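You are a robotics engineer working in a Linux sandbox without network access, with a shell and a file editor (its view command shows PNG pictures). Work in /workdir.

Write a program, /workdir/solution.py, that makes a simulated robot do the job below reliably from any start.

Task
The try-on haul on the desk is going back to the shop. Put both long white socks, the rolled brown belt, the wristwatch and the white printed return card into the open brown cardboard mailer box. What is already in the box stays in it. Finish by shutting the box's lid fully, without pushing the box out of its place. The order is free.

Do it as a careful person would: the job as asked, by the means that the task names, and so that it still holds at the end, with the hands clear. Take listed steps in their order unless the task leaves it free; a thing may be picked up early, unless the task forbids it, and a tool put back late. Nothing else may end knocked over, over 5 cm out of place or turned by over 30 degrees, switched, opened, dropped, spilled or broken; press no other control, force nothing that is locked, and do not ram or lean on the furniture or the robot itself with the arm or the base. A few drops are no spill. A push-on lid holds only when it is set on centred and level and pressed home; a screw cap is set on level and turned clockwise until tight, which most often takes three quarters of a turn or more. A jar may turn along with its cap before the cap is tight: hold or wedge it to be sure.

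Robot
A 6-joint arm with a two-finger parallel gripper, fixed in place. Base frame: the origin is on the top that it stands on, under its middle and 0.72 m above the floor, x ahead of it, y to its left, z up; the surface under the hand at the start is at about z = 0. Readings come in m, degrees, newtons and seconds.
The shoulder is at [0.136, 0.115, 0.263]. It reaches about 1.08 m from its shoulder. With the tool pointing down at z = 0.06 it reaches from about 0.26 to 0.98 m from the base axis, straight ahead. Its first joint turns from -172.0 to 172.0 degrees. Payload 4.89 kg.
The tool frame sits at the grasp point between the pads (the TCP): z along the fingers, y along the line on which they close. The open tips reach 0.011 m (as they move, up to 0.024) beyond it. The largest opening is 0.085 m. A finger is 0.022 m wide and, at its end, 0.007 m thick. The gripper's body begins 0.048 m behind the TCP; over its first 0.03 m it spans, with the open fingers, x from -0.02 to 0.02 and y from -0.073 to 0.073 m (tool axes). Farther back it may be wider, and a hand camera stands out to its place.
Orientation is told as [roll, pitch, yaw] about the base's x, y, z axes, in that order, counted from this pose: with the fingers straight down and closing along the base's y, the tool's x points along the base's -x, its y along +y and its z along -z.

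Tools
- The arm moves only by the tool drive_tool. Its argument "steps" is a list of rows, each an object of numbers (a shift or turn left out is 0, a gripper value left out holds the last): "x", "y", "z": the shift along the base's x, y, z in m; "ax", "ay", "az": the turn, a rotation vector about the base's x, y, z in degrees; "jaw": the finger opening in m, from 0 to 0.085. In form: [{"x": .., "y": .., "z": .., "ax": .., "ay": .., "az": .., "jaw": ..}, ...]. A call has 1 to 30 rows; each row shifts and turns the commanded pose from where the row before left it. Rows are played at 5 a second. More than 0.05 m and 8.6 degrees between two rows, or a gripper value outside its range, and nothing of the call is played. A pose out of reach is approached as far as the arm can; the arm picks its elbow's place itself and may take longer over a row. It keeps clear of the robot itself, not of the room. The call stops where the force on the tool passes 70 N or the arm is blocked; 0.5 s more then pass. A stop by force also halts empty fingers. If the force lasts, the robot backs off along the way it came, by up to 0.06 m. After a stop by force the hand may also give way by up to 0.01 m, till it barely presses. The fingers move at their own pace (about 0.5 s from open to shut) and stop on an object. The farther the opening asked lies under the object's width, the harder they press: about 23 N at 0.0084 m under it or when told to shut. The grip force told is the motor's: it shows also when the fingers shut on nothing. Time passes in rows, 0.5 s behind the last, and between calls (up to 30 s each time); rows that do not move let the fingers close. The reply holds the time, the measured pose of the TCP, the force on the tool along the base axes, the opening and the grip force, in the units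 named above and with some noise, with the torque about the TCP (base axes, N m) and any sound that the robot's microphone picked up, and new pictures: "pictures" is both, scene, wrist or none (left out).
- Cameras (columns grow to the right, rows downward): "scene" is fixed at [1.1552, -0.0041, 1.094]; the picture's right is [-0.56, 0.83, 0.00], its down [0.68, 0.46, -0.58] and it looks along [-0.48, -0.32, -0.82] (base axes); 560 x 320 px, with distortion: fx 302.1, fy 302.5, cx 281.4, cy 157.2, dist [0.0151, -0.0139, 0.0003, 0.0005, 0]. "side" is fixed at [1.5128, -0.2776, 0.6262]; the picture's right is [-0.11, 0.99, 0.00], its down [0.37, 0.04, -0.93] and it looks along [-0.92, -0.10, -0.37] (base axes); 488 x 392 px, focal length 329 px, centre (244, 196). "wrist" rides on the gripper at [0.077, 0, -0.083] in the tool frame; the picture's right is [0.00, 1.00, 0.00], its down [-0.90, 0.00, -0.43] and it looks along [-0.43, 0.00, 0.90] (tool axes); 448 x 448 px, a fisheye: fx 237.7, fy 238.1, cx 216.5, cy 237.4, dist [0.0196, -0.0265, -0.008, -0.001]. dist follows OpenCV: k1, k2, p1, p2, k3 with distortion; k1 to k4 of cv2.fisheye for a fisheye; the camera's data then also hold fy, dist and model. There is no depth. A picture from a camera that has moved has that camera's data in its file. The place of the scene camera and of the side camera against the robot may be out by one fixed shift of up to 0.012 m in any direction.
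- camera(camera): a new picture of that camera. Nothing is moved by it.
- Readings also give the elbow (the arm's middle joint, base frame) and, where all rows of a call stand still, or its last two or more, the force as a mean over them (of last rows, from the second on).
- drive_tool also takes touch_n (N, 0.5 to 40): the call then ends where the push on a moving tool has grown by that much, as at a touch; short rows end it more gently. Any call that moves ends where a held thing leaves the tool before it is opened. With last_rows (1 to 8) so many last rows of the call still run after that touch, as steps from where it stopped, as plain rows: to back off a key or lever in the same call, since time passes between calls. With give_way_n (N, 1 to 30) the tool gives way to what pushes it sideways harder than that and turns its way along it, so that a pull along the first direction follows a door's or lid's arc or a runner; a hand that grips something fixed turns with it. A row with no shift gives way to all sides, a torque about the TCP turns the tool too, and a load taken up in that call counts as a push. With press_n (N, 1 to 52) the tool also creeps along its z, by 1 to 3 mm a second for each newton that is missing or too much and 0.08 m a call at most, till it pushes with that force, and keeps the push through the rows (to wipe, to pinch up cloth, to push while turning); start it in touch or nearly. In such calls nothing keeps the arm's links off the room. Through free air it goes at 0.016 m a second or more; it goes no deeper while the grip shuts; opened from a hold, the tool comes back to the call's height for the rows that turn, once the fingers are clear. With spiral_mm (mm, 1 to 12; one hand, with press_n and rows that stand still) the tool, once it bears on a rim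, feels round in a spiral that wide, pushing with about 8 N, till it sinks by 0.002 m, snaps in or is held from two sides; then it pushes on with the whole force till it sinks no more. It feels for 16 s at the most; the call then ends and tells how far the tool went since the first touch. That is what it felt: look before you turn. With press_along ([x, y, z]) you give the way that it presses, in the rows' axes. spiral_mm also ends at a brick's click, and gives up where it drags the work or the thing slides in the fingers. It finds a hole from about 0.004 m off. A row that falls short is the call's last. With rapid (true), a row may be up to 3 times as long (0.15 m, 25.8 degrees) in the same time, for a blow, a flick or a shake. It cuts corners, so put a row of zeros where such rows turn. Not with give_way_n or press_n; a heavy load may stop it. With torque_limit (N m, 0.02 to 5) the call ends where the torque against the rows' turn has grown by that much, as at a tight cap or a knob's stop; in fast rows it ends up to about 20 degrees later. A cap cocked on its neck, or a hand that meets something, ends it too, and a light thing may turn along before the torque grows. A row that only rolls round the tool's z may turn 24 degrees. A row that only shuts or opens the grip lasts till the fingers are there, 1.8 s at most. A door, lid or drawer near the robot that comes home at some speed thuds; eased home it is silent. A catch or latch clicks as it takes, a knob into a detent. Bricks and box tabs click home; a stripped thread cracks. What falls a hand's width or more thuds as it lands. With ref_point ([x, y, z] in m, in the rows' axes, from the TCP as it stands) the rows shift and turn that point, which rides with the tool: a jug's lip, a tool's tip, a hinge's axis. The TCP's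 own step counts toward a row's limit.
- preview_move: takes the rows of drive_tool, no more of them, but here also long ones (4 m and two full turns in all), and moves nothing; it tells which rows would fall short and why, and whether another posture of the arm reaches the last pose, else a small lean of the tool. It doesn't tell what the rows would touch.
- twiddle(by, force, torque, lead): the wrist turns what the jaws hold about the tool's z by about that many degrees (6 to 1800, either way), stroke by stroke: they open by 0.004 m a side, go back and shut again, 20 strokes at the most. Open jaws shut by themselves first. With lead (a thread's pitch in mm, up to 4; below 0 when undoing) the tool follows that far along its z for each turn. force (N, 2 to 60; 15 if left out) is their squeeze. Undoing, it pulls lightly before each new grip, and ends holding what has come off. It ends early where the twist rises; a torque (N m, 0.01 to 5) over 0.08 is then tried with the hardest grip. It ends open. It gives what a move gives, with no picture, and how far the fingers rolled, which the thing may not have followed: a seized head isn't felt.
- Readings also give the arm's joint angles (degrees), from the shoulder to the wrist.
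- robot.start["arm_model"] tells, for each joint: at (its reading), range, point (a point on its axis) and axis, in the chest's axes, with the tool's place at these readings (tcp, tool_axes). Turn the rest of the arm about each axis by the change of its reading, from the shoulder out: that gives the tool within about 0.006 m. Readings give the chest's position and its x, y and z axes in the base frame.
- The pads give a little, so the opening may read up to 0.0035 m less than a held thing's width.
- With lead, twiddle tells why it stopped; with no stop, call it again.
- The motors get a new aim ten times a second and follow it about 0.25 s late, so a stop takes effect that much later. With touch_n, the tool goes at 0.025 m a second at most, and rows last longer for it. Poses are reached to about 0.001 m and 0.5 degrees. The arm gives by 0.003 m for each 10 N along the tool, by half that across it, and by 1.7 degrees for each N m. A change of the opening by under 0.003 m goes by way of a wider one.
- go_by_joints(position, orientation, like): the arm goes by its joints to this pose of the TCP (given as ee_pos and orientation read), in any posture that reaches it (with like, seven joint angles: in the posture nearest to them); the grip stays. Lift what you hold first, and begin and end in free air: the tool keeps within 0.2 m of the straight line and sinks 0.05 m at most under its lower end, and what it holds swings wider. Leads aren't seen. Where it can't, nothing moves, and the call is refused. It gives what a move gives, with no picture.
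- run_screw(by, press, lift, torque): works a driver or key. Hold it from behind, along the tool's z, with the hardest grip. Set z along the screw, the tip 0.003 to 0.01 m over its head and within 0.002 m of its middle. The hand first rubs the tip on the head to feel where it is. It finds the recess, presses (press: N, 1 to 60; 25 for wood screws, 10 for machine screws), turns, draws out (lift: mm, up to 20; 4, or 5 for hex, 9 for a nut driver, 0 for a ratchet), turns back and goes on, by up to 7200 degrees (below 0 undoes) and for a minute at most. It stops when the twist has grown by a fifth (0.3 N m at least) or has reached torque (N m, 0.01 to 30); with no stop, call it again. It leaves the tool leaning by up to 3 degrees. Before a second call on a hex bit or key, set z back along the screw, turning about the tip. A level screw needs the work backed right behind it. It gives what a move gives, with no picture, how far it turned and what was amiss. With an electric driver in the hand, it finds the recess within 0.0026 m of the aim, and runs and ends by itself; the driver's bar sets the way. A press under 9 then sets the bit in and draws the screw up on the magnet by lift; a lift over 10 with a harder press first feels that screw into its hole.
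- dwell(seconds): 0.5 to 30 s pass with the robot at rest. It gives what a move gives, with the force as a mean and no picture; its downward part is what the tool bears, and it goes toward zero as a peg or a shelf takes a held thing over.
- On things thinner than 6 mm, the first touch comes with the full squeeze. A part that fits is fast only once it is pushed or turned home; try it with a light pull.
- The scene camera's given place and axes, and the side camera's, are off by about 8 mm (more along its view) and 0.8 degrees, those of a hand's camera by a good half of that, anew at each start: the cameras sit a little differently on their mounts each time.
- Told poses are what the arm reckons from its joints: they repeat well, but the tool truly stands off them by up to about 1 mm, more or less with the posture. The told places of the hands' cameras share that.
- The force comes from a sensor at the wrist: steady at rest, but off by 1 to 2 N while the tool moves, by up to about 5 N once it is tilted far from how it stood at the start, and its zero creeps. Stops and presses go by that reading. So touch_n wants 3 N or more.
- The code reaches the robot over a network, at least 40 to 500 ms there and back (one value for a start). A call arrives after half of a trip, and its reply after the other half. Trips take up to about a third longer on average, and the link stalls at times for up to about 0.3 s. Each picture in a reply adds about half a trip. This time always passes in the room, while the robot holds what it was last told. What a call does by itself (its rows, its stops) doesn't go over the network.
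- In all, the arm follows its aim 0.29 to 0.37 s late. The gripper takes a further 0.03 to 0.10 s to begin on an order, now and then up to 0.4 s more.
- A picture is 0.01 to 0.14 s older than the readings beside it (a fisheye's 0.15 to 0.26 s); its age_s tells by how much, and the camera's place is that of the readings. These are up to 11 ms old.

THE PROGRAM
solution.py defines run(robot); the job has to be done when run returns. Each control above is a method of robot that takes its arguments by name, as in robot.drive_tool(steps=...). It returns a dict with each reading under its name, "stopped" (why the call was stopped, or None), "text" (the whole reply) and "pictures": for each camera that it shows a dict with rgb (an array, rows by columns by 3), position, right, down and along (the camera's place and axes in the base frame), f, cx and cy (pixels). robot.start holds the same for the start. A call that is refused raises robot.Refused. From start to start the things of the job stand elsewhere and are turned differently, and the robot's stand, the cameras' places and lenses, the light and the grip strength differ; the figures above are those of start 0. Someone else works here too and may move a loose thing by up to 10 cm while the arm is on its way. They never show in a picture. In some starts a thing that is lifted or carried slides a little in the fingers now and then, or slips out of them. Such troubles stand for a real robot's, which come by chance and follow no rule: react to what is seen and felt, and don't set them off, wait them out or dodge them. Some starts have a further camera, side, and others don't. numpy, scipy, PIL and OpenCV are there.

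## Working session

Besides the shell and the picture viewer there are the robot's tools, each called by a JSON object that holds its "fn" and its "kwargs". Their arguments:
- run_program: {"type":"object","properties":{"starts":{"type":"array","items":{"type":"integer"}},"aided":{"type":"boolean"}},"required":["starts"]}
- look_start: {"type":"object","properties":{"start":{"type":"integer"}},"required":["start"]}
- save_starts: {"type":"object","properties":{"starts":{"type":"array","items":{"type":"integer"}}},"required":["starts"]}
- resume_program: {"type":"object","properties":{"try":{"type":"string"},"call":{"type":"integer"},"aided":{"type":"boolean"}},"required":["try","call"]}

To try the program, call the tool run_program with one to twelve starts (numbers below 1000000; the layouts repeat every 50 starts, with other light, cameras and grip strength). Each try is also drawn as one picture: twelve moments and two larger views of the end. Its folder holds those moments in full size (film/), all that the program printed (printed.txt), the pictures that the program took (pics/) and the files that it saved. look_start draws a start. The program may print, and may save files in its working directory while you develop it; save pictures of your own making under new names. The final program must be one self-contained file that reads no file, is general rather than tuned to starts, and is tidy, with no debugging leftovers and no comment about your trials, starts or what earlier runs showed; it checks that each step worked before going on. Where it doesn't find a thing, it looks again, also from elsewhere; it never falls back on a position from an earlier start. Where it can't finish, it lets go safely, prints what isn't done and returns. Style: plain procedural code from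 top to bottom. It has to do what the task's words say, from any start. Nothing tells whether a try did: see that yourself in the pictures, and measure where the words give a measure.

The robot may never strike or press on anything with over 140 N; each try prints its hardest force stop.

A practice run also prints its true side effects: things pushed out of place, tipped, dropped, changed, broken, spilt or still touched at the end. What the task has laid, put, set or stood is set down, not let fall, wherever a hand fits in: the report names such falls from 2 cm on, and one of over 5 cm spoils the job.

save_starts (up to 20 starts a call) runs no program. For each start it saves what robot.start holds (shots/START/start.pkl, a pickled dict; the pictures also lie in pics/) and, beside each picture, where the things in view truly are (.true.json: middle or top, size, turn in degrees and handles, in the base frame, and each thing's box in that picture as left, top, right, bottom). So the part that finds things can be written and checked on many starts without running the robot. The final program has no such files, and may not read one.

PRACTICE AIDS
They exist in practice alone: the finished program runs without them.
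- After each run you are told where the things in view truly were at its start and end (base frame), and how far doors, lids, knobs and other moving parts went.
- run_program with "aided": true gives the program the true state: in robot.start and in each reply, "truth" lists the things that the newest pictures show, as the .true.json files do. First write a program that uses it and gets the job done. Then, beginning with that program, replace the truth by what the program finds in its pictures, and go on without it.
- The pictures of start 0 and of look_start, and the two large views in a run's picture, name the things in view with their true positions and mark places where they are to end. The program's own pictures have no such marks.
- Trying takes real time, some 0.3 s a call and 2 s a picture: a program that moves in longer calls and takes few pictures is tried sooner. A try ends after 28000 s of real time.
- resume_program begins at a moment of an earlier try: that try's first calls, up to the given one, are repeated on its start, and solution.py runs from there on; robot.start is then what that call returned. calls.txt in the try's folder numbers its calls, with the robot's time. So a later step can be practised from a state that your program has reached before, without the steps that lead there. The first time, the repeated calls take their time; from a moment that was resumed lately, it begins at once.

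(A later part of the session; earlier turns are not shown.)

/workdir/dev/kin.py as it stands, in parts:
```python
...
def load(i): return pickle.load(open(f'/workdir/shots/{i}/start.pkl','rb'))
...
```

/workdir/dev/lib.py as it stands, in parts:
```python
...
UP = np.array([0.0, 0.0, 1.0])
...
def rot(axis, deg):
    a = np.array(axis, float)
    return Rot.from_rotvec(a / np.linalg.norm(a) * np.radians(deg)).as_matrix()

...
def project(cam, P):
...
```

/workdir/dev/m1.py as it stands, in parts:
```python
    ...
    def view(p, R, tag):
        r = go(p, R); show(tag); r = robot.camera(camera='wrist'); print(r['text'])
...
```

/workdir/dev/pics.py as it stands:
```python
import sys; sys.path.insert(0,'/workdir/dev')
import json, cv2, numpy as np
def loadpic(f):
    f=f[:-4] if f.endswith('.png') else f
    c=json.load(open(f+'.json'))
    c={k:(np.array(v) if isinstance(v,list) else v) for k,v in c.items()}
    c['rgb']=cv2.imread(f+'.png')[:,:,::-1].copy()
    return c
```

View /workdir/dev/a.png

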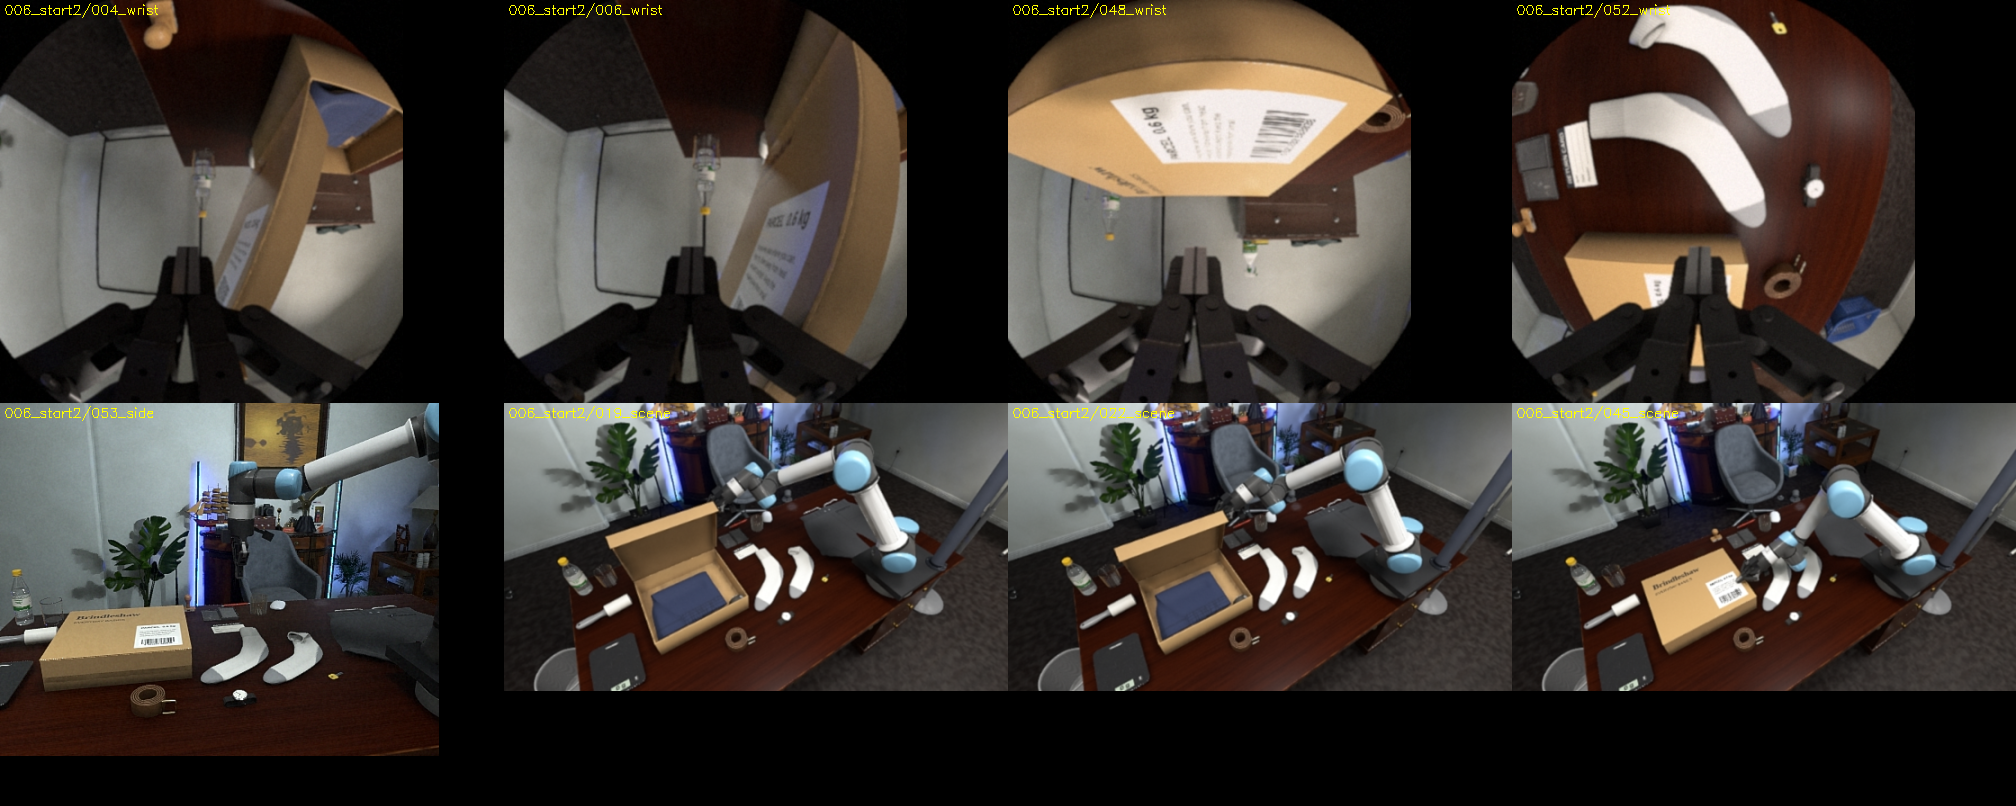

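```bash
cd /workdir; cat >> dev/pics.py <<'E'
import glob,pickle
def truths(i):
    T={}
    for f in sorted(glob.glob(f'/workdir/shots/{i}/pics/*.true.json')):
        for t in json.load(open(f))['things']: T[(t['name'],tuple(t['centre']))]=t
    d={}
    for (n,c),t in T.items(): d.setdefault(n,[]).append(t)
    return d
def startof(i): return pickle.load(open(f'/workdir/shots/{i}/start.pkl','rb'))
E
cat > dev/t.py <<'E'
from kin import *
from pics import *
np.set_printoptions(linewidth=200)
for i in range(0,40,2):
    st=startof(i); T=truths(i); b=T['mailer box'][0]; B=rot(UP,b['yaw']-180); c=np.array(b['centre'])*[1,1,0]
    s=''
    for cn in ('wrist','scene'):
        cam=st['pictures'][cn]
        def col(p):
            u,v=np.round(project(cam,p)).astype(int)
            pa=cam['rgb'][max(v-1,0):v+2,max(u-1,0):u+2].reshape(-1,3)
            return '%3d,%3d,%3d'%tuple(pa.mean(0)) if len(pa) else '     -     '
        s+=' | '.join([col(c+B@p) for p in ([-0.27,-0.05,0],[-0.37,0.05,0.02],[-0.05,-0.21,0.2],[0,0,0.02],[-0.3,0.62,0])])+'  ||  '
    print('%2d'%i,s)
E
cd dev; echo "desk sock lid shorts floor"; python3 t.py; python3 -c "
from pics import *
import numpy as np
P=[startof(i)['pictures']['wrist'] for i in range(40)]
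for k in ('f','cx','cy'): print(k,min(p[k] for p in P),max(p[k] for p in P))
print({p['rgb'].shape for p in P},{p.get('model') for p in P}); print(np.array([p['dist'] for p in P]).min(0),np.array([p['dist'] for p in P]).max(0))
D=np.array([startof(i)['pictures']['wrist']['position']-startof(i)['ee_pos'] for i in range(40)]);print(D.min(0),D.max(0))
D=np.array([p['along'] for p in P]);print(D.min(0),D.max(0))
P=[startof(i)['pictures']['scene'] for i in range(40)]
print({p['rgb'].shape for p in P},{p.get('model') for p in P},min(p['f'] for p in P),max(p['f'] for p in P))
"
```

```text
desk sock lid shorts floor
 0  44, 14,  5 | 126,119,115 | 177,145, 99 |  58, 68, 97 |  51, 47, 44  ||   44, 15,  6 | 171,170,167 | 159,130, 89 |  53, 61, 89 |  51, 47, 46  ||  
 2  61, 24, 11 |  72, 45, 35 |   9,  8,  7 |  73, 80,110 |  66, 57, 53  ||   51, 19, 10 | 244,242,236 | 177,143, 97 |  58, 66, 93 |  48, 44, 42  ||  
 4  74, 28, 15 | 210,200,197 | 234,183,124 |  86, 92,125 |  78, 66, 60  ||   54, 18,  8 | 243,235,225 | 193,150, 97 |  70, 76,101 |  72, 64, 59  ||  
 6  52, 18,  6 | 111, 95, 88 | 180,144, 94 |  63, 70, 94 |  60, 55, 50  ||   51, 19,  8 | 122,110,101 | 184,150, 98 |  62, 70, 96 |  58, 53, 48  ||  
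 8  66, 27, 14 |  55, 35, 29 | 220,179,122 |  80, 89,126 |  70, 65, 61  ||   53, 34, 30 | 115,108,100 | 164,132, 87 |  60, 66, 89 |  39, 33, 29  ||  
10  56, 23, 13 |  86, 73, 73 |   9, 10, 11 |  65, 76,114 |  47, 42, 43  ||   70, 41, 26 | 249,255,254 | 173,145,105 |  62, 71,108 |  51, 46, 47  ||  
12  61, 23,  9 | 131,116,105 | 210,169,107 |  74, 83,107 |  66, 60, 52  ||   34,  9,  4 | 187,182,173 | 131,101, 67 |  43, 47, 65 |      -       ||  
14  60, 23,  9 |  51, 22, 10 | 214,178,119 |  72, 84,115 |  59, 54, 50  ||   43, 17,  8 | 202,205,196 | 154,125, 83 |  52, 61, 84 |  14, 11,  9  ||  
16  47, 15,  5 |  47, 23, 14 | 175,141, 93 |  60, 67, 93 |  58, 54, 51  ||   60, 21,  7 |  62, 38, 27 | 216,169,107 |  72, 78,104 |  62, 54, 47  ||  
18  50, 17,  6 |  56, 35, 28 | 179,144, 96 |  22, 22, 21 |  49, 42, 38  ||   32, 10,  4 |  29,  8,  3 | 130,101, 66 |  42, 48, 67 |      -       ||  
20  61, 23, 10 |  46, 21, 14 | 212,170,116 |  74, 83,117 |  66, 58, 55  ||   25,  6,  2 | 125,126,120 | 114, 92, 60 |  37, 43, 61 |      -       ||  
22  66, 32, 21 | 223,217,213 | 223,176,116 |  82, 91,121 |  73, 65, 60  ||   42, 13,  5 | 206,199,188 | 156,121, 79 |  54, 59, 82 |  41, 36, 33  ||  
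24  62, 21,  7 |  57, 28, 16 |  40, 37, 33 |  73, 79,104 |  63, 55, 48  ||   47, 21, 13 |  78, 63, 57 | 173,136, 88 |  62, 67, 88 |  45, 37, 32  ||  
26  50, 20,  8 |  40, 21, 19 |  18, 19, 18 |  58, 69,102 |  50, 48, 49  ||   48, 18,  7 | 227,227,228 | 172,142,101 |  56, 65, 99 |  57, 52, 52  ||  
28  54, 21, 10 | 161,154,153 | 194,159,109 |  67, 78,110 |  48, 43, 40  ||   54, 20, 10 | 177,171,169 | 183,147,101 |  62, 72,102 |  55, 50, 49  ||  
30  55, 19,  7 |  95, 81, 74 | 203,165,110 |  71, 79,109 |  65, 60, 56  ||   69, 43, 36 | 131,118,107 | 206,162,106 |  74, 80,106 |  57, 48, 43  ||  
32  52, 20,  8 |  56, 30, 24 |  28, 29, 26 |  65, 74,102 |  62, 58, 54  ||  119, 93, 59 | 249,253,242 | 176,146, 97 |  59, 68, 93 |  50, 45, 41  ||  
34  49, 17,  5 |  66, 46, 37 | 171,133, 85 |  58, 63, 85 |  50, 42, 36  ||   53, 25, 10 |  43, 27, 19 | 168,137, 89 |  56, 64, 87 |  18, 14, 13  ||  
36  73, 26, 10 |  84, 45, 28 | 237,174,107 |  85, 85,106 |  80, 56, 46  ||   54, 18,  6 | 244,236,220 | 181,138, 86 |  60, 64, 84 |  64, 55, 48  ||  
38  66, 26, 16 |  77, 49, 47 | 242,198,141 |  85, 97,139 |  64, 57, 54  ||   47, 18,  9 | 143,140,141 | 175,149,106 |  58, 70,104 |  44, 43, 42  ||  
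f 237.7 237.7
cx 216.5 216.5
cy 237.4 237.4
{(448, 448, 3)} {'fisheye'}
[ 0.0196 -0.0265 -0.008  -0.001 ] [ 0.0196 -0.0265 -0.008  -0.001 ]
[-0.0779 -0.0011  0.0828] [-0.0756  0.0011  0.0839]
[ 0.4286 -0.0029 -0.9035] [ 0.4329  0.0026 -0.9015]
{(320, 560, 3)} {'radial'} 245.8 392.8
```

```bash
cd /workdir; mkdir -p src; cat > src/a_base.py <<'E'
"""Pack both socks, the belt, the watch and the return card into the mailer box, then shut its lid."""
import cv2
import numpy as np
from scipy.sparse.csgraph import dijkstra
from scipy.spatial import cKDTree
from scipy.spatial.transform import Rotation

# Sizes of the things (m). The box frame has x along the hinge, away from the robot,
# y from the hinge to the front wall and z up from the desk under the box's middle.
BOX_X, BOX_Y, BOX_H = 0.20, 0.17, 0.095
LID_LENGTH, LID_FLAP = 0.345, 0.045
BELT_H, BELT_IN, BELT_OUT = 0.038, 0.021, 0.043
WATCH_H, DIAL = 0.027, 0.019
CARD_L, CARD_W, CARD_BAND = 0.127, 0.076, 0.018
SOCK_H, SOCK_AREA = 0.015, 0.028

OPEN = 0.085
UP = np.array([0.0, 0.0, 1.0])
TOOL_DOWN = np.diag([-1.0, 1.0, -1.0])

state = {}


class Mishap(Exception):
    """A step did not have the effect that it should have had."""


# ---------------------------------------------------------------- geometry

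def unit(v):
    v = np.asarray(v, float)
    return v / np.linalg.norm(v)


def turn(axis, degrees):
    return Rotation.from_rotvec(unit(axis) * np.radians(degrees)).as_matrix()


def heading(degrees):
    return np.array([np.cos(np.radians(degrees)), np.sin(np.radians(degrees)), 0.0])


def azimuth(v):
    return np.degrees(np.arctan2(v[1], v[0]))


def wrap(degrees, period=360):
    return (degrees + period / 2) % period - period / 2


def at_height(p, z):
    return np.array([p[0], p[1], z])


def radius(p):
    return np.hypot(p[0], p[1])


def hand(facing, lean=0.0, towards=None):
    """Tool axes, fingers down, the hand camera looking along `facing`; then the fingers lean `towards`."""
    towards = facing if towards is None else towards
    return turn(np.cross(towards, UP), lean) @ turn(UP, azimuth(facing)) @ TOOL_DOWN


def tip_reach(width):
    """How far the fingertips stand beyond the TCP at this opening."""
    return 0.0242 - 0.0134 * (width / OPEN) ** 2.7


def box_axes(box):
    front = heading(box['front'])
    along = np.cross(front, UP)
    return np.column_stack([along * np.sign(along @ box['centre']), front, UP])


def box_point(x, y, z):
    return state['box']['centre'] + box_axes(state['box']) @ [x, y, z]


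def in_box_frame(points):
    return (np.asarray(points) - state['box']['centre']) @ box_axes(state['box'])


def lid_axes(angle):
    """In the box frame: along the hinge, from the hinge to the lid's free edge, and out of the lid's top."""
    return turn([1, 0, 0], angle)


HINGE = np.array([0.0, -BOX_Y, BOX_H])


# ---------------------------------------------------------------- the arm

def arm_pose(joints):
    """Tool position, tool axes, a point on each joint's axis and the Jacobian."""
    model = state['model']
    R, t, axes, points = np.eye(3), state['chest'], [], []
    for at, axis, point, angle in zip(model['at'], np.array(model['axis']), np.array(model['point']), joints):
        axes.append(R @ axis)
        points.append(R @ point + t)
        if axis.any():
            joint = cv2.Rodrigues(unit(axis) * np.radians(angle - at))[0]
            t, R = R @ (point - joint @ point) + t, R @ joint
    tcp = R @ model['tcp'] + t
    jacobian = np.vstack([np.cross(axes, tcp - np.array(points)).T, 0.3 * np.array(axes).T])
    return tcp, R @ np.array(model['tool_axes']).T, np.array(points), jacobian


def arm_joints(p, R):
    """Joint angles for a tool pose, elbow up and away from the limits, or None if there are none."""
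    limits = np.array(state['model']['range'], float)
    upright = Rotation.align_vectors([-UP], [R[:, 2]])[0].as_matrix() @ R
    swing = azimuth(p - 0.24 * R[:, 2]) - 12
    joints = np.array([swing, 40, 0, 80, 120, 90, wrap(swing - azimuth(-upright[:, 0]))])
    limits[6] = -360, 360
    for _ in range(25):
        tcp, axes, _, jacobian = arm_pose(joints)
        error = np.r_[p - tcp, 0.3 * cv2.Rodrigues(R @ axes.T)[0].ravel()]
        if np.linalg.norm(error) < 5e-4:
            joints[6] = wrap(joints[6])
            easy = 22 < joints[3] < 160 and 15 < joints[5] < 165 and joints[4] < 260 and abs(joints[6]) < 165
            return joints if easy else None
        change = np.degrees(jacobian.T @ np.linalg.solve(jacobian @ jacobian.T + 1e-4 * np.eye(6), error))
        joints = np.clip(joints + change * min(1, 25 / np.abs(change).max()), limits[:, 0], limits[:, 1])
    return None


def hand_spheres(width):
    """The gripper, its camera and the wrist as spheres in the tool frame: x, y, z, radius."""
    h, e = width / 2, tip_reach(width)
    finger = [(0.005, h + 0.004, e - 0.006, 0.006), (-0.005, h + 0.004, e - 0.006, 0.006),
              (0, h + 0.006, e - 0.028, 0.012), (0, h + 0.014, e - 0.055, 0.02), (0, 0.048, -0.085, 0.024)]
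    body = [(0, 0, -0.11, 0.04), (0, 0, -0.17, 0.045), (0, 0, -0.24, 0.06), (0.085, 0, -0.092, 0.026)]
    return np.array(finger + [(x, -y, z, r) for x, y, z, r in finger] + body)


def box_clearance(joints, width):
    """The least distance between the arm and the box's walls or lid."""
    p, R, points, _ = arm_pose(joints)
    spheres = hand_spheres(width)
    links = [points[5], points[4], 0.7 * points[4] + 0.3 * points[3]]
    centres = in_box_frame(np.vstack([p + spheres[:, :3] @ R.T, links]))
    radii = np.r_[spheres[:, 3], 0.06, 0.06, 0.05]
    folded = np.c_[np.abs(centres[:, :2]), centres[:, 2]]
    on_lid = (centres - HINGE) @ lid_axes(state['box']['lid'])
    slabs = [(folded, (BOX_X, 0, 0), (0.002, BOX_Y, BOX_H)),
             (folded, (0, BOX_Y, 0), (BOX_X, 0.002, BOX_H)),
             (on_lid, (0, LID_LENGTH / 2, -LID_FLAP / 2), (BOX_X, LID_LENGTH / 2, LID_FLAP / 2))]
    return min((np.linalg.norm(np.maximum(np.abs(q - middle) - half, 0), axis=1) - radii).min()
               for q, middle, half in slabs)


def usable(p, R, width, margin=0.012):
    joints = arm_joints(p, R)
    return joints is not None and box_clearance(joints, width) > margin


def least_lean(points, facing, width):
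    """The most upright hand that reaches all these points, leaning away from or towards the robot."""
    for lean in (0, 8, -8, 16, -16, 24, -24, 32, 40, 48):
        R = hand(facing, lean, at_height(points[0], 0))
        if all(usable(p, R, width) for p in points):
            return R
    return None


# ---------------------------------------------------------------- moving

def note(reply):
    state['reply'] = reply
    state['p'] = np.array(reply['ee_pos'], float)
    state['R'] = Rotation.from_euler('xyz', reply['orientation'], degrees=True).as_matrix() @ TOOL_DOWN
    state['joints'] = np.array(reply['joint angles'], float)
    state['width'] = reply['width']
    return reply


def rows_through(poses, step=0.045, angle=8.0):
    """Rows that lead from the present pose through the poses (position, axes, opening or None)."""
    rows, p0, R0, w0 = [], state['p'], state['R'], state['width']
    for p, R, width in poses:
        change = np.r_[p - p0, Rotation.from_matrix(R @ R0.T).as_rotvec(degrees=True)]
        count = int(np.ceil(max(np.linalg.norm(change[:3]) / step, np.linalg.norm(change[3:]) / angle, 1e-6)))
        for k in range(1, count + 1):
            rows.append(dict(zip(('x', 'y', 'z', 'ax', 'ay', 'az'), (change / count).tolist())))
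            if width is not None:
                rows[-1]['jaw'] = float(np.clip(w0 + (width - w0) * k / count, 0, OPEN))
        p0, R0, w0 = p, R, w0 if width is None else width
    return rows


def play(rows, touch=None):
    """Play the rows. With `touch` (N), tell whether a touch ended them; any other stop is a mishap."""
    options = {} if touch is None else {'touch_n': touch}
    for first in range(0, len(rows), 30):
        stopped = note(state['robot'].drive_tool(steps=rows[first:first + 30], **options))['stopped']
        if stopped and touch is not None and 'as was asked' in stopped:
            return True
        if stopped:
            raise Mishap(stopped)
    return False


def move(p, R=None, width=None, step=0.045, touch=None):
    return play(rows_through([(p, state['R'] if R is None else R, width)], step), touch)


def set_fingers(width):
    play([{'jaw': float(width)}, {}])


def joint_path(start, end, step):
    """Tool poses along the straight way in joint space, about one row apart."""
    coarse = [arm_pose(start + (end - start) * k / 8)[:2] for k in range(9)]
    rows = max(max(np.linalg.norm(b[0] - a[0]) / step,
                   np.degrees(Rotation.from_matrix(b[1] @ a[1].T).magnitude()) / 8.0)
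               for a, b in zip(coarse, coarse[1:]))
    count = int(np.ceil(8.5 * rows + 1e-6))
    return [start + (end - start) * k / count for k in range(1, count + 1)]


def travel(p, R, width=None, step=0.045, height=0.15):
    """Go up, across and down to a pose, round the box's lid if it is in the way."""
    here, here_axes = state['p'], state['R']
    if radius(p - here) < 0.06 and Rotation.from_matrix(R @ here_axes.T).magnitude() < 0.6:
        height = 0
    lifted, above = at_height(here, max(here[2], height)), at_height(p, max(p[2], height))
    start = arm_joints(lifted, here_axes) if lifted[2] > here[2] else None
    start, end = state['joints'] if start is None else start, arm_joints(above, R)
    if end is None:
        raise Mishap('the place is out of reach')
    corner = box_point(-BOX_X - 0.15, BOX_Y, max(lifted[2], above[2], 0.25))
    around = arm_joints(corner, hand(corner))
    for stops in ([start, end], [start, around, end]):
        if any(stop is None for stop in stops):
            continue
        path = [joints for a, b in zip(stops, stops[1:]) for joints in joint_path(a, b, step)]
        needed = min(0.02, 0.7 * box_clearance(start, state['width']), 0.7 * box_clearance(end, state['width']))
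        if all(box_clearance(joints, state['width']) > needed for joints in path):
            break
    else:
        raise Mishap('no free way round the box')
    floor = min(lifted[2], above[2])
    poses = [(lifted, here_axes, None)] if lifted[2] > here[2] + 0.002 else []
    for tcp, axes, _, _ in map(arm_pose, path[:-1]):
        poses.append((at_height(tcp, max(tcp[2], floor)), axes, None))
    poses.append((above, R, width))
    if above[2] > p[2] + 0.002:
        poses.append((p, R, None))
    play(rows_through(poses, step))
    if np.linalg.norm(state['p'] - p) > 0.012:
        raise Mishap('the arm fell short of its aim')
E
cat > src/b_cam.py <<'E'


# ---------------------------------------------------------------- cameras

def project(camera, points):
    """Pixels of points given in the base frame."""
    d = np.asarray(points, float) - camera['position']
    x, y, z = d @ camera['right'], d @ camera['down'], d @ camera['along']
    k = camera.get('dist')
    if camera.get('model') == 'fisheye':
        r = np.hypot(x, y) + 1e-12
        angle = np.arctan2(r, z)
        a2 = np.minimum(angle, 1.25) ** 2
        scale = angle * (1 + a2 * (k[0] + a2 * (k[1] + a2 * (k[2] + a2 * k[3])))) / r
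    else:
        scale = 1 / np.maximum(z, 0.02)
        if k is not None:
            r2 = np.minimum((x * x + y * y) * scale ** 2, 2.0)
            scale = scale * (1 + r2 * (k[0] + r2 * (k[1] + r2 * k[4])))
    return np.stack([camera['f'] * x * scale + camera['cx'],
                     camera.get('fy', camera['f']) * y * scale + camera['cy']], -1)


def fill_hull(image, camera, points, value=1):
    pixels = np.clip(project(camera, points), -2000, 2000)
    cv2.fillConvexPoly(image, cv2.convexHull(np.int32(pixels * 8)), value, shift=3)


def outline(corners):
    """Points along the sides of a polygon, as a fisheye shows them bent."""
    corners = np.array(corners, float)
    return np.vstack([corners + (np.roll(corners, -1, axis=0) - corners) * k / 6 for k in range(6)])


def box_silhouette(camera, box, grow=0.0):
    x, y = BOX_X + grow, BOX_Y + grow
    body = np.vstack([outline([(-x, -y, z), (x, -y, z), (x, y, z), (-x, y, z)]) for z in (0, BOX_H + grow)])
    lid = np.vstack([outline([(-x, near, z), (x, near, z), (x, LID_LENGTH + grow, z), (-x, LID_LENGTH + grow, z)])
                     for near, z in ((0, grow), (0.04, -LID_FLAP - grow))])
    mask = np.zeros(camera['rgb'].shape[:2], np.uint8)
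    for part in (body, HINGE + lid @ lid_axes(box['lid']).T):
        fill_hull(mask, camera, box['centre'] + part @ box_axes(box).T)
    return mask


def robot_silhouette(camera):
    """The pixels of the hand camera that show the gripper or the arm."""
    mask = np.zeros(camera['rgb'].shape[:2], np.uint8)
    h, e = state['width'] / 2, tip_reach(state['width'])
    slices = [(0.014, h - 0.004, h + 0.011, e + 0.004), (0.016, h - 0.004, h + 0.02, e - 0.03),
              (0.022, h - 0.006, h + 0.036, e - 0.038), (0.022, 0.0, 0.075, -0.085)]
    for side in (1, -1):
        for pair in zip(slices, slices[1:]):
            corners = [(x * s, y * side, z) for x, inner, outer, z in pair for s in (1, -1) for y in (inner, outer)]
            fill_hull(mask, camera, state['p'] + np.array(corners) @ state['R'].T)
    palm = [(x, y, z) for x, z in ((0.02, -0.05), (-0.02, -0.05), (0.04, -0.1)) for y in (-0.04, 0, 0.04)]
    fill_hull(mask, camera, state['p'] + np.array(palm) @ state['R'].T)
    points = arm_pose(state['joints'])[2]
    upper_elbow = points[3] + points[1] - points[0] - (points[1] - points[0]) @ unit(at_height(points[3] - points[0], 0)) * unit(at_height(points[3] - points[0], 0))
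    for a, b in ((at_height(points[0], 0.1), points[0]), (points[0], points[1]), (points[1], upper_elbow)):
        for point in np.linspace(a, b, 8):
            size = camera['f'] * 0.1 / max(np.linalg.norm(point - camera['position']), 0.1)
            cv2.circle(mask, tuple(int(v) for v in project(camera, point)), int(size), 1, -1)
    return mask


def colour_gains(rgb):
    """Gains that take a camera's colour cast out, judged by the grey and white things in its picture."""
    pixels = cv2.blur(rgb, (5, 5)).reshape(-1, 3).astype(np.float32)
    pixels = pixels[(pixels.min(1) > 20) & (pixels.max(1) < 245)]
    gains = np.ones(3, np.float32)
    for spread in (0.35, 0.2, 0.12):
        balanced = pixels * gains
        grey = np.ptp(balanced, axis=1) < spread * balanced.max(1)
        if grey.sum() > 200:
            mean = (pixels[grey] * pixels[grey, 1:2]).mean(0)
            gains = mean[1] / mean
    return gains


def prepare(picture, name):
    """Add balanced colours, scaled so that white is near 1, and the mask of the pixels that show the room."""
    camera = {key: np.array(value) if isinstance(value, list) else value for key, value in picture.items()}
    rgb = np.ascontiguousarray(camera['rgb'])
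    if name not in state['gains']:
        state['gains'][name] = colour_gains(rgb)
    colour = rgb.astype(np.float32) * state['gains'][name]
    seen = np.ones(rgb.shape[:2], bool)
    if name == 'wrist':
        v, u = np.indices(seen.shape)
        seen = (np.hypot(u - camera['cx'], v - camera['cy']) < 0.99 * camera['f']) & (robot_silhouette(camera) == 0)
    r, g, b = cv2.split(cv2.blur(colour, (3, 3)))
    wood = seen & (r > 1.6 * g) & (r > 15)
    if wood.mean() > 0.05:
        state['white'][name] = float(np.clip(7.0 * np.percentile((r - g)[wood], 70), 120, 260))
    camera['colour'] = colour / state['white'].get(name, 220.0)
    camera['seen'] = seen
    return camera


def look(name='wrist'):
    if name == 'wrist':
        play([{}])
    return prepare(state['robot'].camera(camera=name)['pictures'][name], name)


def is_desk(colour):
    """The red-brown wood, also where a lamp glares on it or a shadow lies on it."""
    r, g, b = cv2.split(cv2.GaussianBlur(colour, (0, 0), 1.2))
    return (r - g > np.minimum(0.055, 0.3 * r + 0.008)) & (g - b < 0.4 * (r - b) + 0.008) & (g < 0.6)


def is_cardboard(colour):
    r, g, b = cv2.split(cv2.GaussianBlur(colour, (0, 0), 0.8))
    return (r > 0.14) & (r - b > 0.25 * r) & (r - b < 0.8 * r) & (g - b > 0.42 * (r - b)) & (g < 0.93 * r)


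def top_view(camera, centre, half, z, pitch, inside=False):
    """The picture laid flat on the level plane at z. It holds what lies outside the box, or else inside it."""
    steps = np.arange(-round(half / pitch), round(half / pitch) + 1) * pitch
    x, y = np.meshgrid(centre[0] + steps, centre[1] + steps)
    points = np.stack([x, y, np.full_like(x, z)], -1)
    pixels = project(camera, points).astype(np.float32)
    if inside:
        seen = camera['seen']
        within = (np.abs(in_box_frame(points)[..., :2]) < (BOX_X, BOX_Y)).all(-1)
    else:
        seen = camera['seen'] & (box_silhouette(camera, state['box'], 0.004) == 0)
        within = True
    colour = cv2.remap(camera['colour'], pixels[..., 0], pixels[..., 1], cv2.INTER_LINEAR)
    seen = (cv2.remap(np.uint8(seen), pixels[..., 0], pixels[..., 1], cv2.INTER_NEAREST) > 0) & within
    return {'colour': colour, 'seen': seen, 'points': points, 'pitch': pitch}


def place_of(view, cells):
    """Base-frame points of (column, row) cells of a top view."""
    cells = np.asarray(cells, float)
    return view['points'][0, 0] + np.concatenate([cells, np.zeros_like(cells[..., :1])], -1) * view['pitch']


def sample(view, image, points, outside=0):
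    """Values of an image of a top view at base-frame points."""
    cells = np.int32(np.round((np.asarray(points)[..., :2] - view['points'][0, 0, :2]) / view['pitch']))
    within = ((cells >= 0) & (cells < image.shape[0])).all(-1)
    cells = np.clip(cells, 0, image.shape[0] - 1)
    return np.where(within, image[cells[..., 1], cells[..., 0]], outside)


# ---------------------------------------------------------------- finding the box

def box_evidence(camera):
    """Per pixel: how much it speaks for lying within the box's outline."""
    cardboard = is_cardboard(camera['colour'])
    return np.where(cardboard, 1.0, np.where(is_desk(camera['colour']), -1.0, -0.4)).astype(np.float32) * camera['seen']


def fit_box(cameras, box, size, least, fit_lid=False):
    """Shift and turn the box's outline, in ever smaller steps, until it covers the cardboard best."""
    evidence = [box_evidence(camera) for camera in cameras]
    totals = [max((image > 0).sum(), 500) for image in evidence]

    def cover(candidate):
        return np.mean([image[box_silhouette(camera, candidate) > 0].sum() / total
                        for camera, image, total in zip(cameras, evidence, totals)])

    best = cover(box)
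    while size >= least:
        changes = [{'centre': box['centre'] + size * heading(a)} for a in range(0, 360, 60)]
        changes += [{'front': box['front'] + s * 250 * size} for s in (1, -1)]
        changes += [{'lid': max(box['lid'] + s * 250 * size, 0)} for s in (1, -1) if fit_lid]
        score, k = max((cover({**box, **change}), k) for k, change in enumerate(changes))
        if score > best:
            best, box = score, {**box, **changes[k]}
        else:
            size /= 2
    return best, box


def guess_box(cameras):
    """The pose of the open box from pictures taken from afar, and how well it fits them."""
    steps = np.arange(-1.2, 1.2, 0.04)
    points = np.stack(np.meshgrid(steps, steps, [0.12]), -1).reshape(-1, 3)
    votes = np.zeros(len(points))
    for camera in cameras:
        cardboard = cv2.blur(np.float32(is_cardboard(camera['colour']) & camera['seen']), (61, 61))
        pixels = project(camera, points).astype(np.float32)
        votes += cv2.remap(cardboard, pixels[:, :1], pixels[:, 1:], cv2.INTER_LINEAR).ravel()
    middle = at_height(points[np.argmax(votes)], 0)
    fits = [fit_box(cameras, {'centre': middle + 0.1 * heading(a), 'front': a, 'lid': 110.0}, 0.06, 0.03)
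            for a in range(0, 360, 45)]
    return fit_box(cameras, max(fits, key=lambda fit: fit[0])[1], 0.02, 0.004, fit_lid=True)
E
cat > dev/load.py <<'E'
import sys; sys.path.insert(0,'/workdir/dev')
import glob
for f in sorted(glob.glob('/workdir/src/[a-y]_*.py')): exec(compile(open(f).read(),f,'exec'))
from pics import *
np.set_printoptions(precision=3,suppress=True,linewidth=200)
def setup(i,truebox=True):
    st=startof(i); state.clear()
    state.update(model=st['arm_model'],chest=np.array(st['chest position']),gains={},white={})
    note(st); T=truths(i); b=T['mailer box'][0]
    state['box']={'centre':np.array(b['centre'])*[1,1,0],'front':wrap(b['yaw']-90),'lid':112.0}
    return st,T
E
cat > dev/t.py <<'E'
from load import *
import time
ims=[]
for i in range(40):
    st,T=setup(i); tb=state['box']
    t0=time.time()
    cams=[prepare(st['pictures'][n],n) for n in ('wrist','scene')]
    s,b=guess_box(cams)
    print(i,'%.2f'%s,(b['centre']-tb['centre'])[:2],'%.1f'%wrap(b['front']-tb['front']),b['lid'],'%.1fs'%(time.time()-t0),state['gains']['wrist'],{k:round(v) for k,v in state['white'].items()})
    if i in (0,1,2,4,7,10,36,38):
        c=cams[0]; im=np.uint8(np.clip(c['colour']*230,0,255)); 
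        im[is_desk(c['colour'])]=(110,0,60); im[is_cardboard(c['colour'])]=(220,200,0)
        for m,col in ((c['seen'],(0,255,0)),(box_silhouette(c,b),(0,255,255))):
            cv2.drawContours(im,cv2.findContours(np.uint8(m),cv2.RETR_LIST,1)[0],-1,col,1)
        ims.append(im)
cv2.imwrite('a.png',np.vstack([np.hstack(ims[:4]),np.hstack(ims[4:])])[:,:,::-1])
E
cd dev; python3 t.py
```

```text
0 0.81 [ 0.005 -0.01 ] 0.0 108.75 0.9s [0.996 1.    1.046] {'wrist': 190, 'scene': 186}
1 0.73 [0.008 0.006] 0.0 113.75 0.9s [0.999 1.    1.009] {'wrist': 224, 'scene': 183}
2 0.66 [0.013 0.002] 0.0 98.75 0.9s [0.954 1.    1.031] {'wrist': 239, 'scene': 230}
3 0.68 [ 0.012 -0.   ] 2.5 108.75 0.8s [0.993 1.    1.083] {'wrist': 216, 'scene': 244}
4 0.82 [0.011 0.002] 0.0 118.75 0.8s [0.958 1.    1.04 ] {'wrist': 260, 'scene': 238}
5 0.77 [0.003 0.004] 0.0 115.0 1.0s [1.001 1.    1.048] {'wrist': 209, 'scene': 206}
6 0.73 [ 0.009 -0.001] -1.2 111.25 1.0s [0.98  1.    1.047] {'wrist': 202, 'scene': 231}
7 0.79 [-0.006  0.001] 0.0 113.75 0.8s [1.015 1.    1.021] {'wrist': 202, 'scene': 196}
8 0.71 [ 0.009 -0.005] 0.0 112.5 1.0s [0.975 1.    1.05 ] {'wrist': 244, 'scene': 200}
9 0.79 [0.005 0.003] 0.0 112.5 0.8s [0.966 1.    1.021] {'wrist': 236, 'scene': 233}
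10 0.71 [0.003 0.005] 0.0 112.5 0.8s [1.026 1.    0.972] {'wrist': 207, 'scene': 221}
11 0.79 [ 0.005 -0.003] 0.0 113.75 1.1s [1.007 1.    1.013] {'wrist': 183, 'scene': 186}
12 0.67 [0.01  0.007] 0.0 108.75 0.8s [0.979 1.    1.106] {'wrist': 234, 'scene': 180}
13 0.70 [-0.001 -0.005] -1.2 115.0 0.9s [0.994 1.    1.07 ] {'wrist': 245, 'scene': 251}
14 0.74 [-0.007 -0.001] 1.2 135.0 0.9s [1.007 1.    1.052] {'wrist': 227, 'scene': 220}
15 0.73 [-0.004 -0.007] 0.0 121.25 0.9s [1.048 1.    0.977] {'wrist': 260, 'scene': 199}
16 0.79 [ 0.001 -0.006] 0.0 110.0 0.7s [0.997 1.    1.041] {'wrist': 200, 'scene': 240}
17 0.76 [0.008 0.007] 0.0 116.25 0.8s [0.962 1.    1.042] {'wrist': 218, 'scene': 230}
18 0.80 [ 0.002 -0.   ] 0.0 118.75 0.8s [1.    1.    1.031] {'wrist': 210, 'scene': 191}
19 0.71 [0.02  0.004] -1.2 121.25 1.0s [0.987 1.    1.038] {'wrist': 217, 'scene': 227}
20 0.75 [-0.001 -0.004] 0.0 108.75 0.7s [0.971 1.    1.043] {'wrist': 232, 'scene': 175}
21 0.74 [-0.011 -0.009] 0.0 131.25 0.8s [0.983 1.    1.04 ] {'wrist': 236, 'scene': 236}
22 0.72 [ 0.008 -0.005] 0.0 113.75 0.8s [0.941 1.    1.078] {'wrist': 245, 'scene': 202}
23 0.70 [-0.004  0.007] -2.5 111.25 0.9s [0.975 1.    0.999] {'wrist': 232, 'scene': 211}
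24 0.65 [0.005 0.004] 0.0 113.75 1.0s [0.955 1.    1.087] {'wrist': 234, 'scene': 216}
25 0.77 [-0.001 -0.007] -1.2 117.5 0.8s [1.021 1.    1.015] {'wrist': 203, 'scene': 221}
26 0.68 [-0.006 -0.001] 0.0 118.75 0.9s [1.014 1.    1.006] {'wrist': 198, 'scene': 198}
27 0.65 [-0.001  0.003] 0.0 115.0 1.3s [0.956 1.    1.055] {'wrist': 233, 'scene': 257}
28 0.80 [ 0.004 -0.001] 0.0 116.25 0.8s [0.994 1.    1.025] {'wrist': 218, 'scene': 221}
29 0.80 [-0.001  0.005] 0.0 117.5 0.8s [0.972 1.    1.048] {'wrist': 260, 'scene': 260}
30 0.75 [ 0.006 -0.007] -2.5 112.5 0.9s [0.992 1.    1.053] {'wrist': 225, 'scene': 242}
31 0.72 [ 0.006 -0.002] 2.5 123.75 0.8s [0.987 1.    1.056] {'wrist': 260, 'scene': 239}
32 0.72 [ 0.008 -0.004] 0.0 110.0 0.9s [0.997 1.    1.052] {'wrist': 219, 'scene': 207}
33 0.71 [0.002 0.009] 1.2 113.75 1.0s [0.987 1.    1.017] {'wrist': 212, 'scene': 212}
34 0.78 [-0.003 -0.004] -1.2 108.75 0.7s [0.969 1.    1.053] {'wrist': 188, 'scene': 244}
35 0.79 [0.005 0.002] 0.0 111.25 0.7s [0.973 1.    1.02 ] {'wrist': 186, 'scene': 195}
36 0.81 [-0.007  0.014] 0.0 117.5 0.8s [0.933 1.    1.088] {'wrist': 255, 'scene': 234}
37 0.68 [ 0.015 -0.005] -1.2 112.5 0.8s [0.994 1.    1.073] {'wrist': 260, 'scene': 251}
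38 0.81 [ 0.007 -0.01 ] 0.0 117.5 0.9s [0.963 1.    1.035] {'wrist': 244, 'scene': 222}
39 0.62 [ 0.013 -0.021] -6.2 107.5 1.4s [1.04  1.    0.994] {'wrist': 194, 'scene': 196}
```

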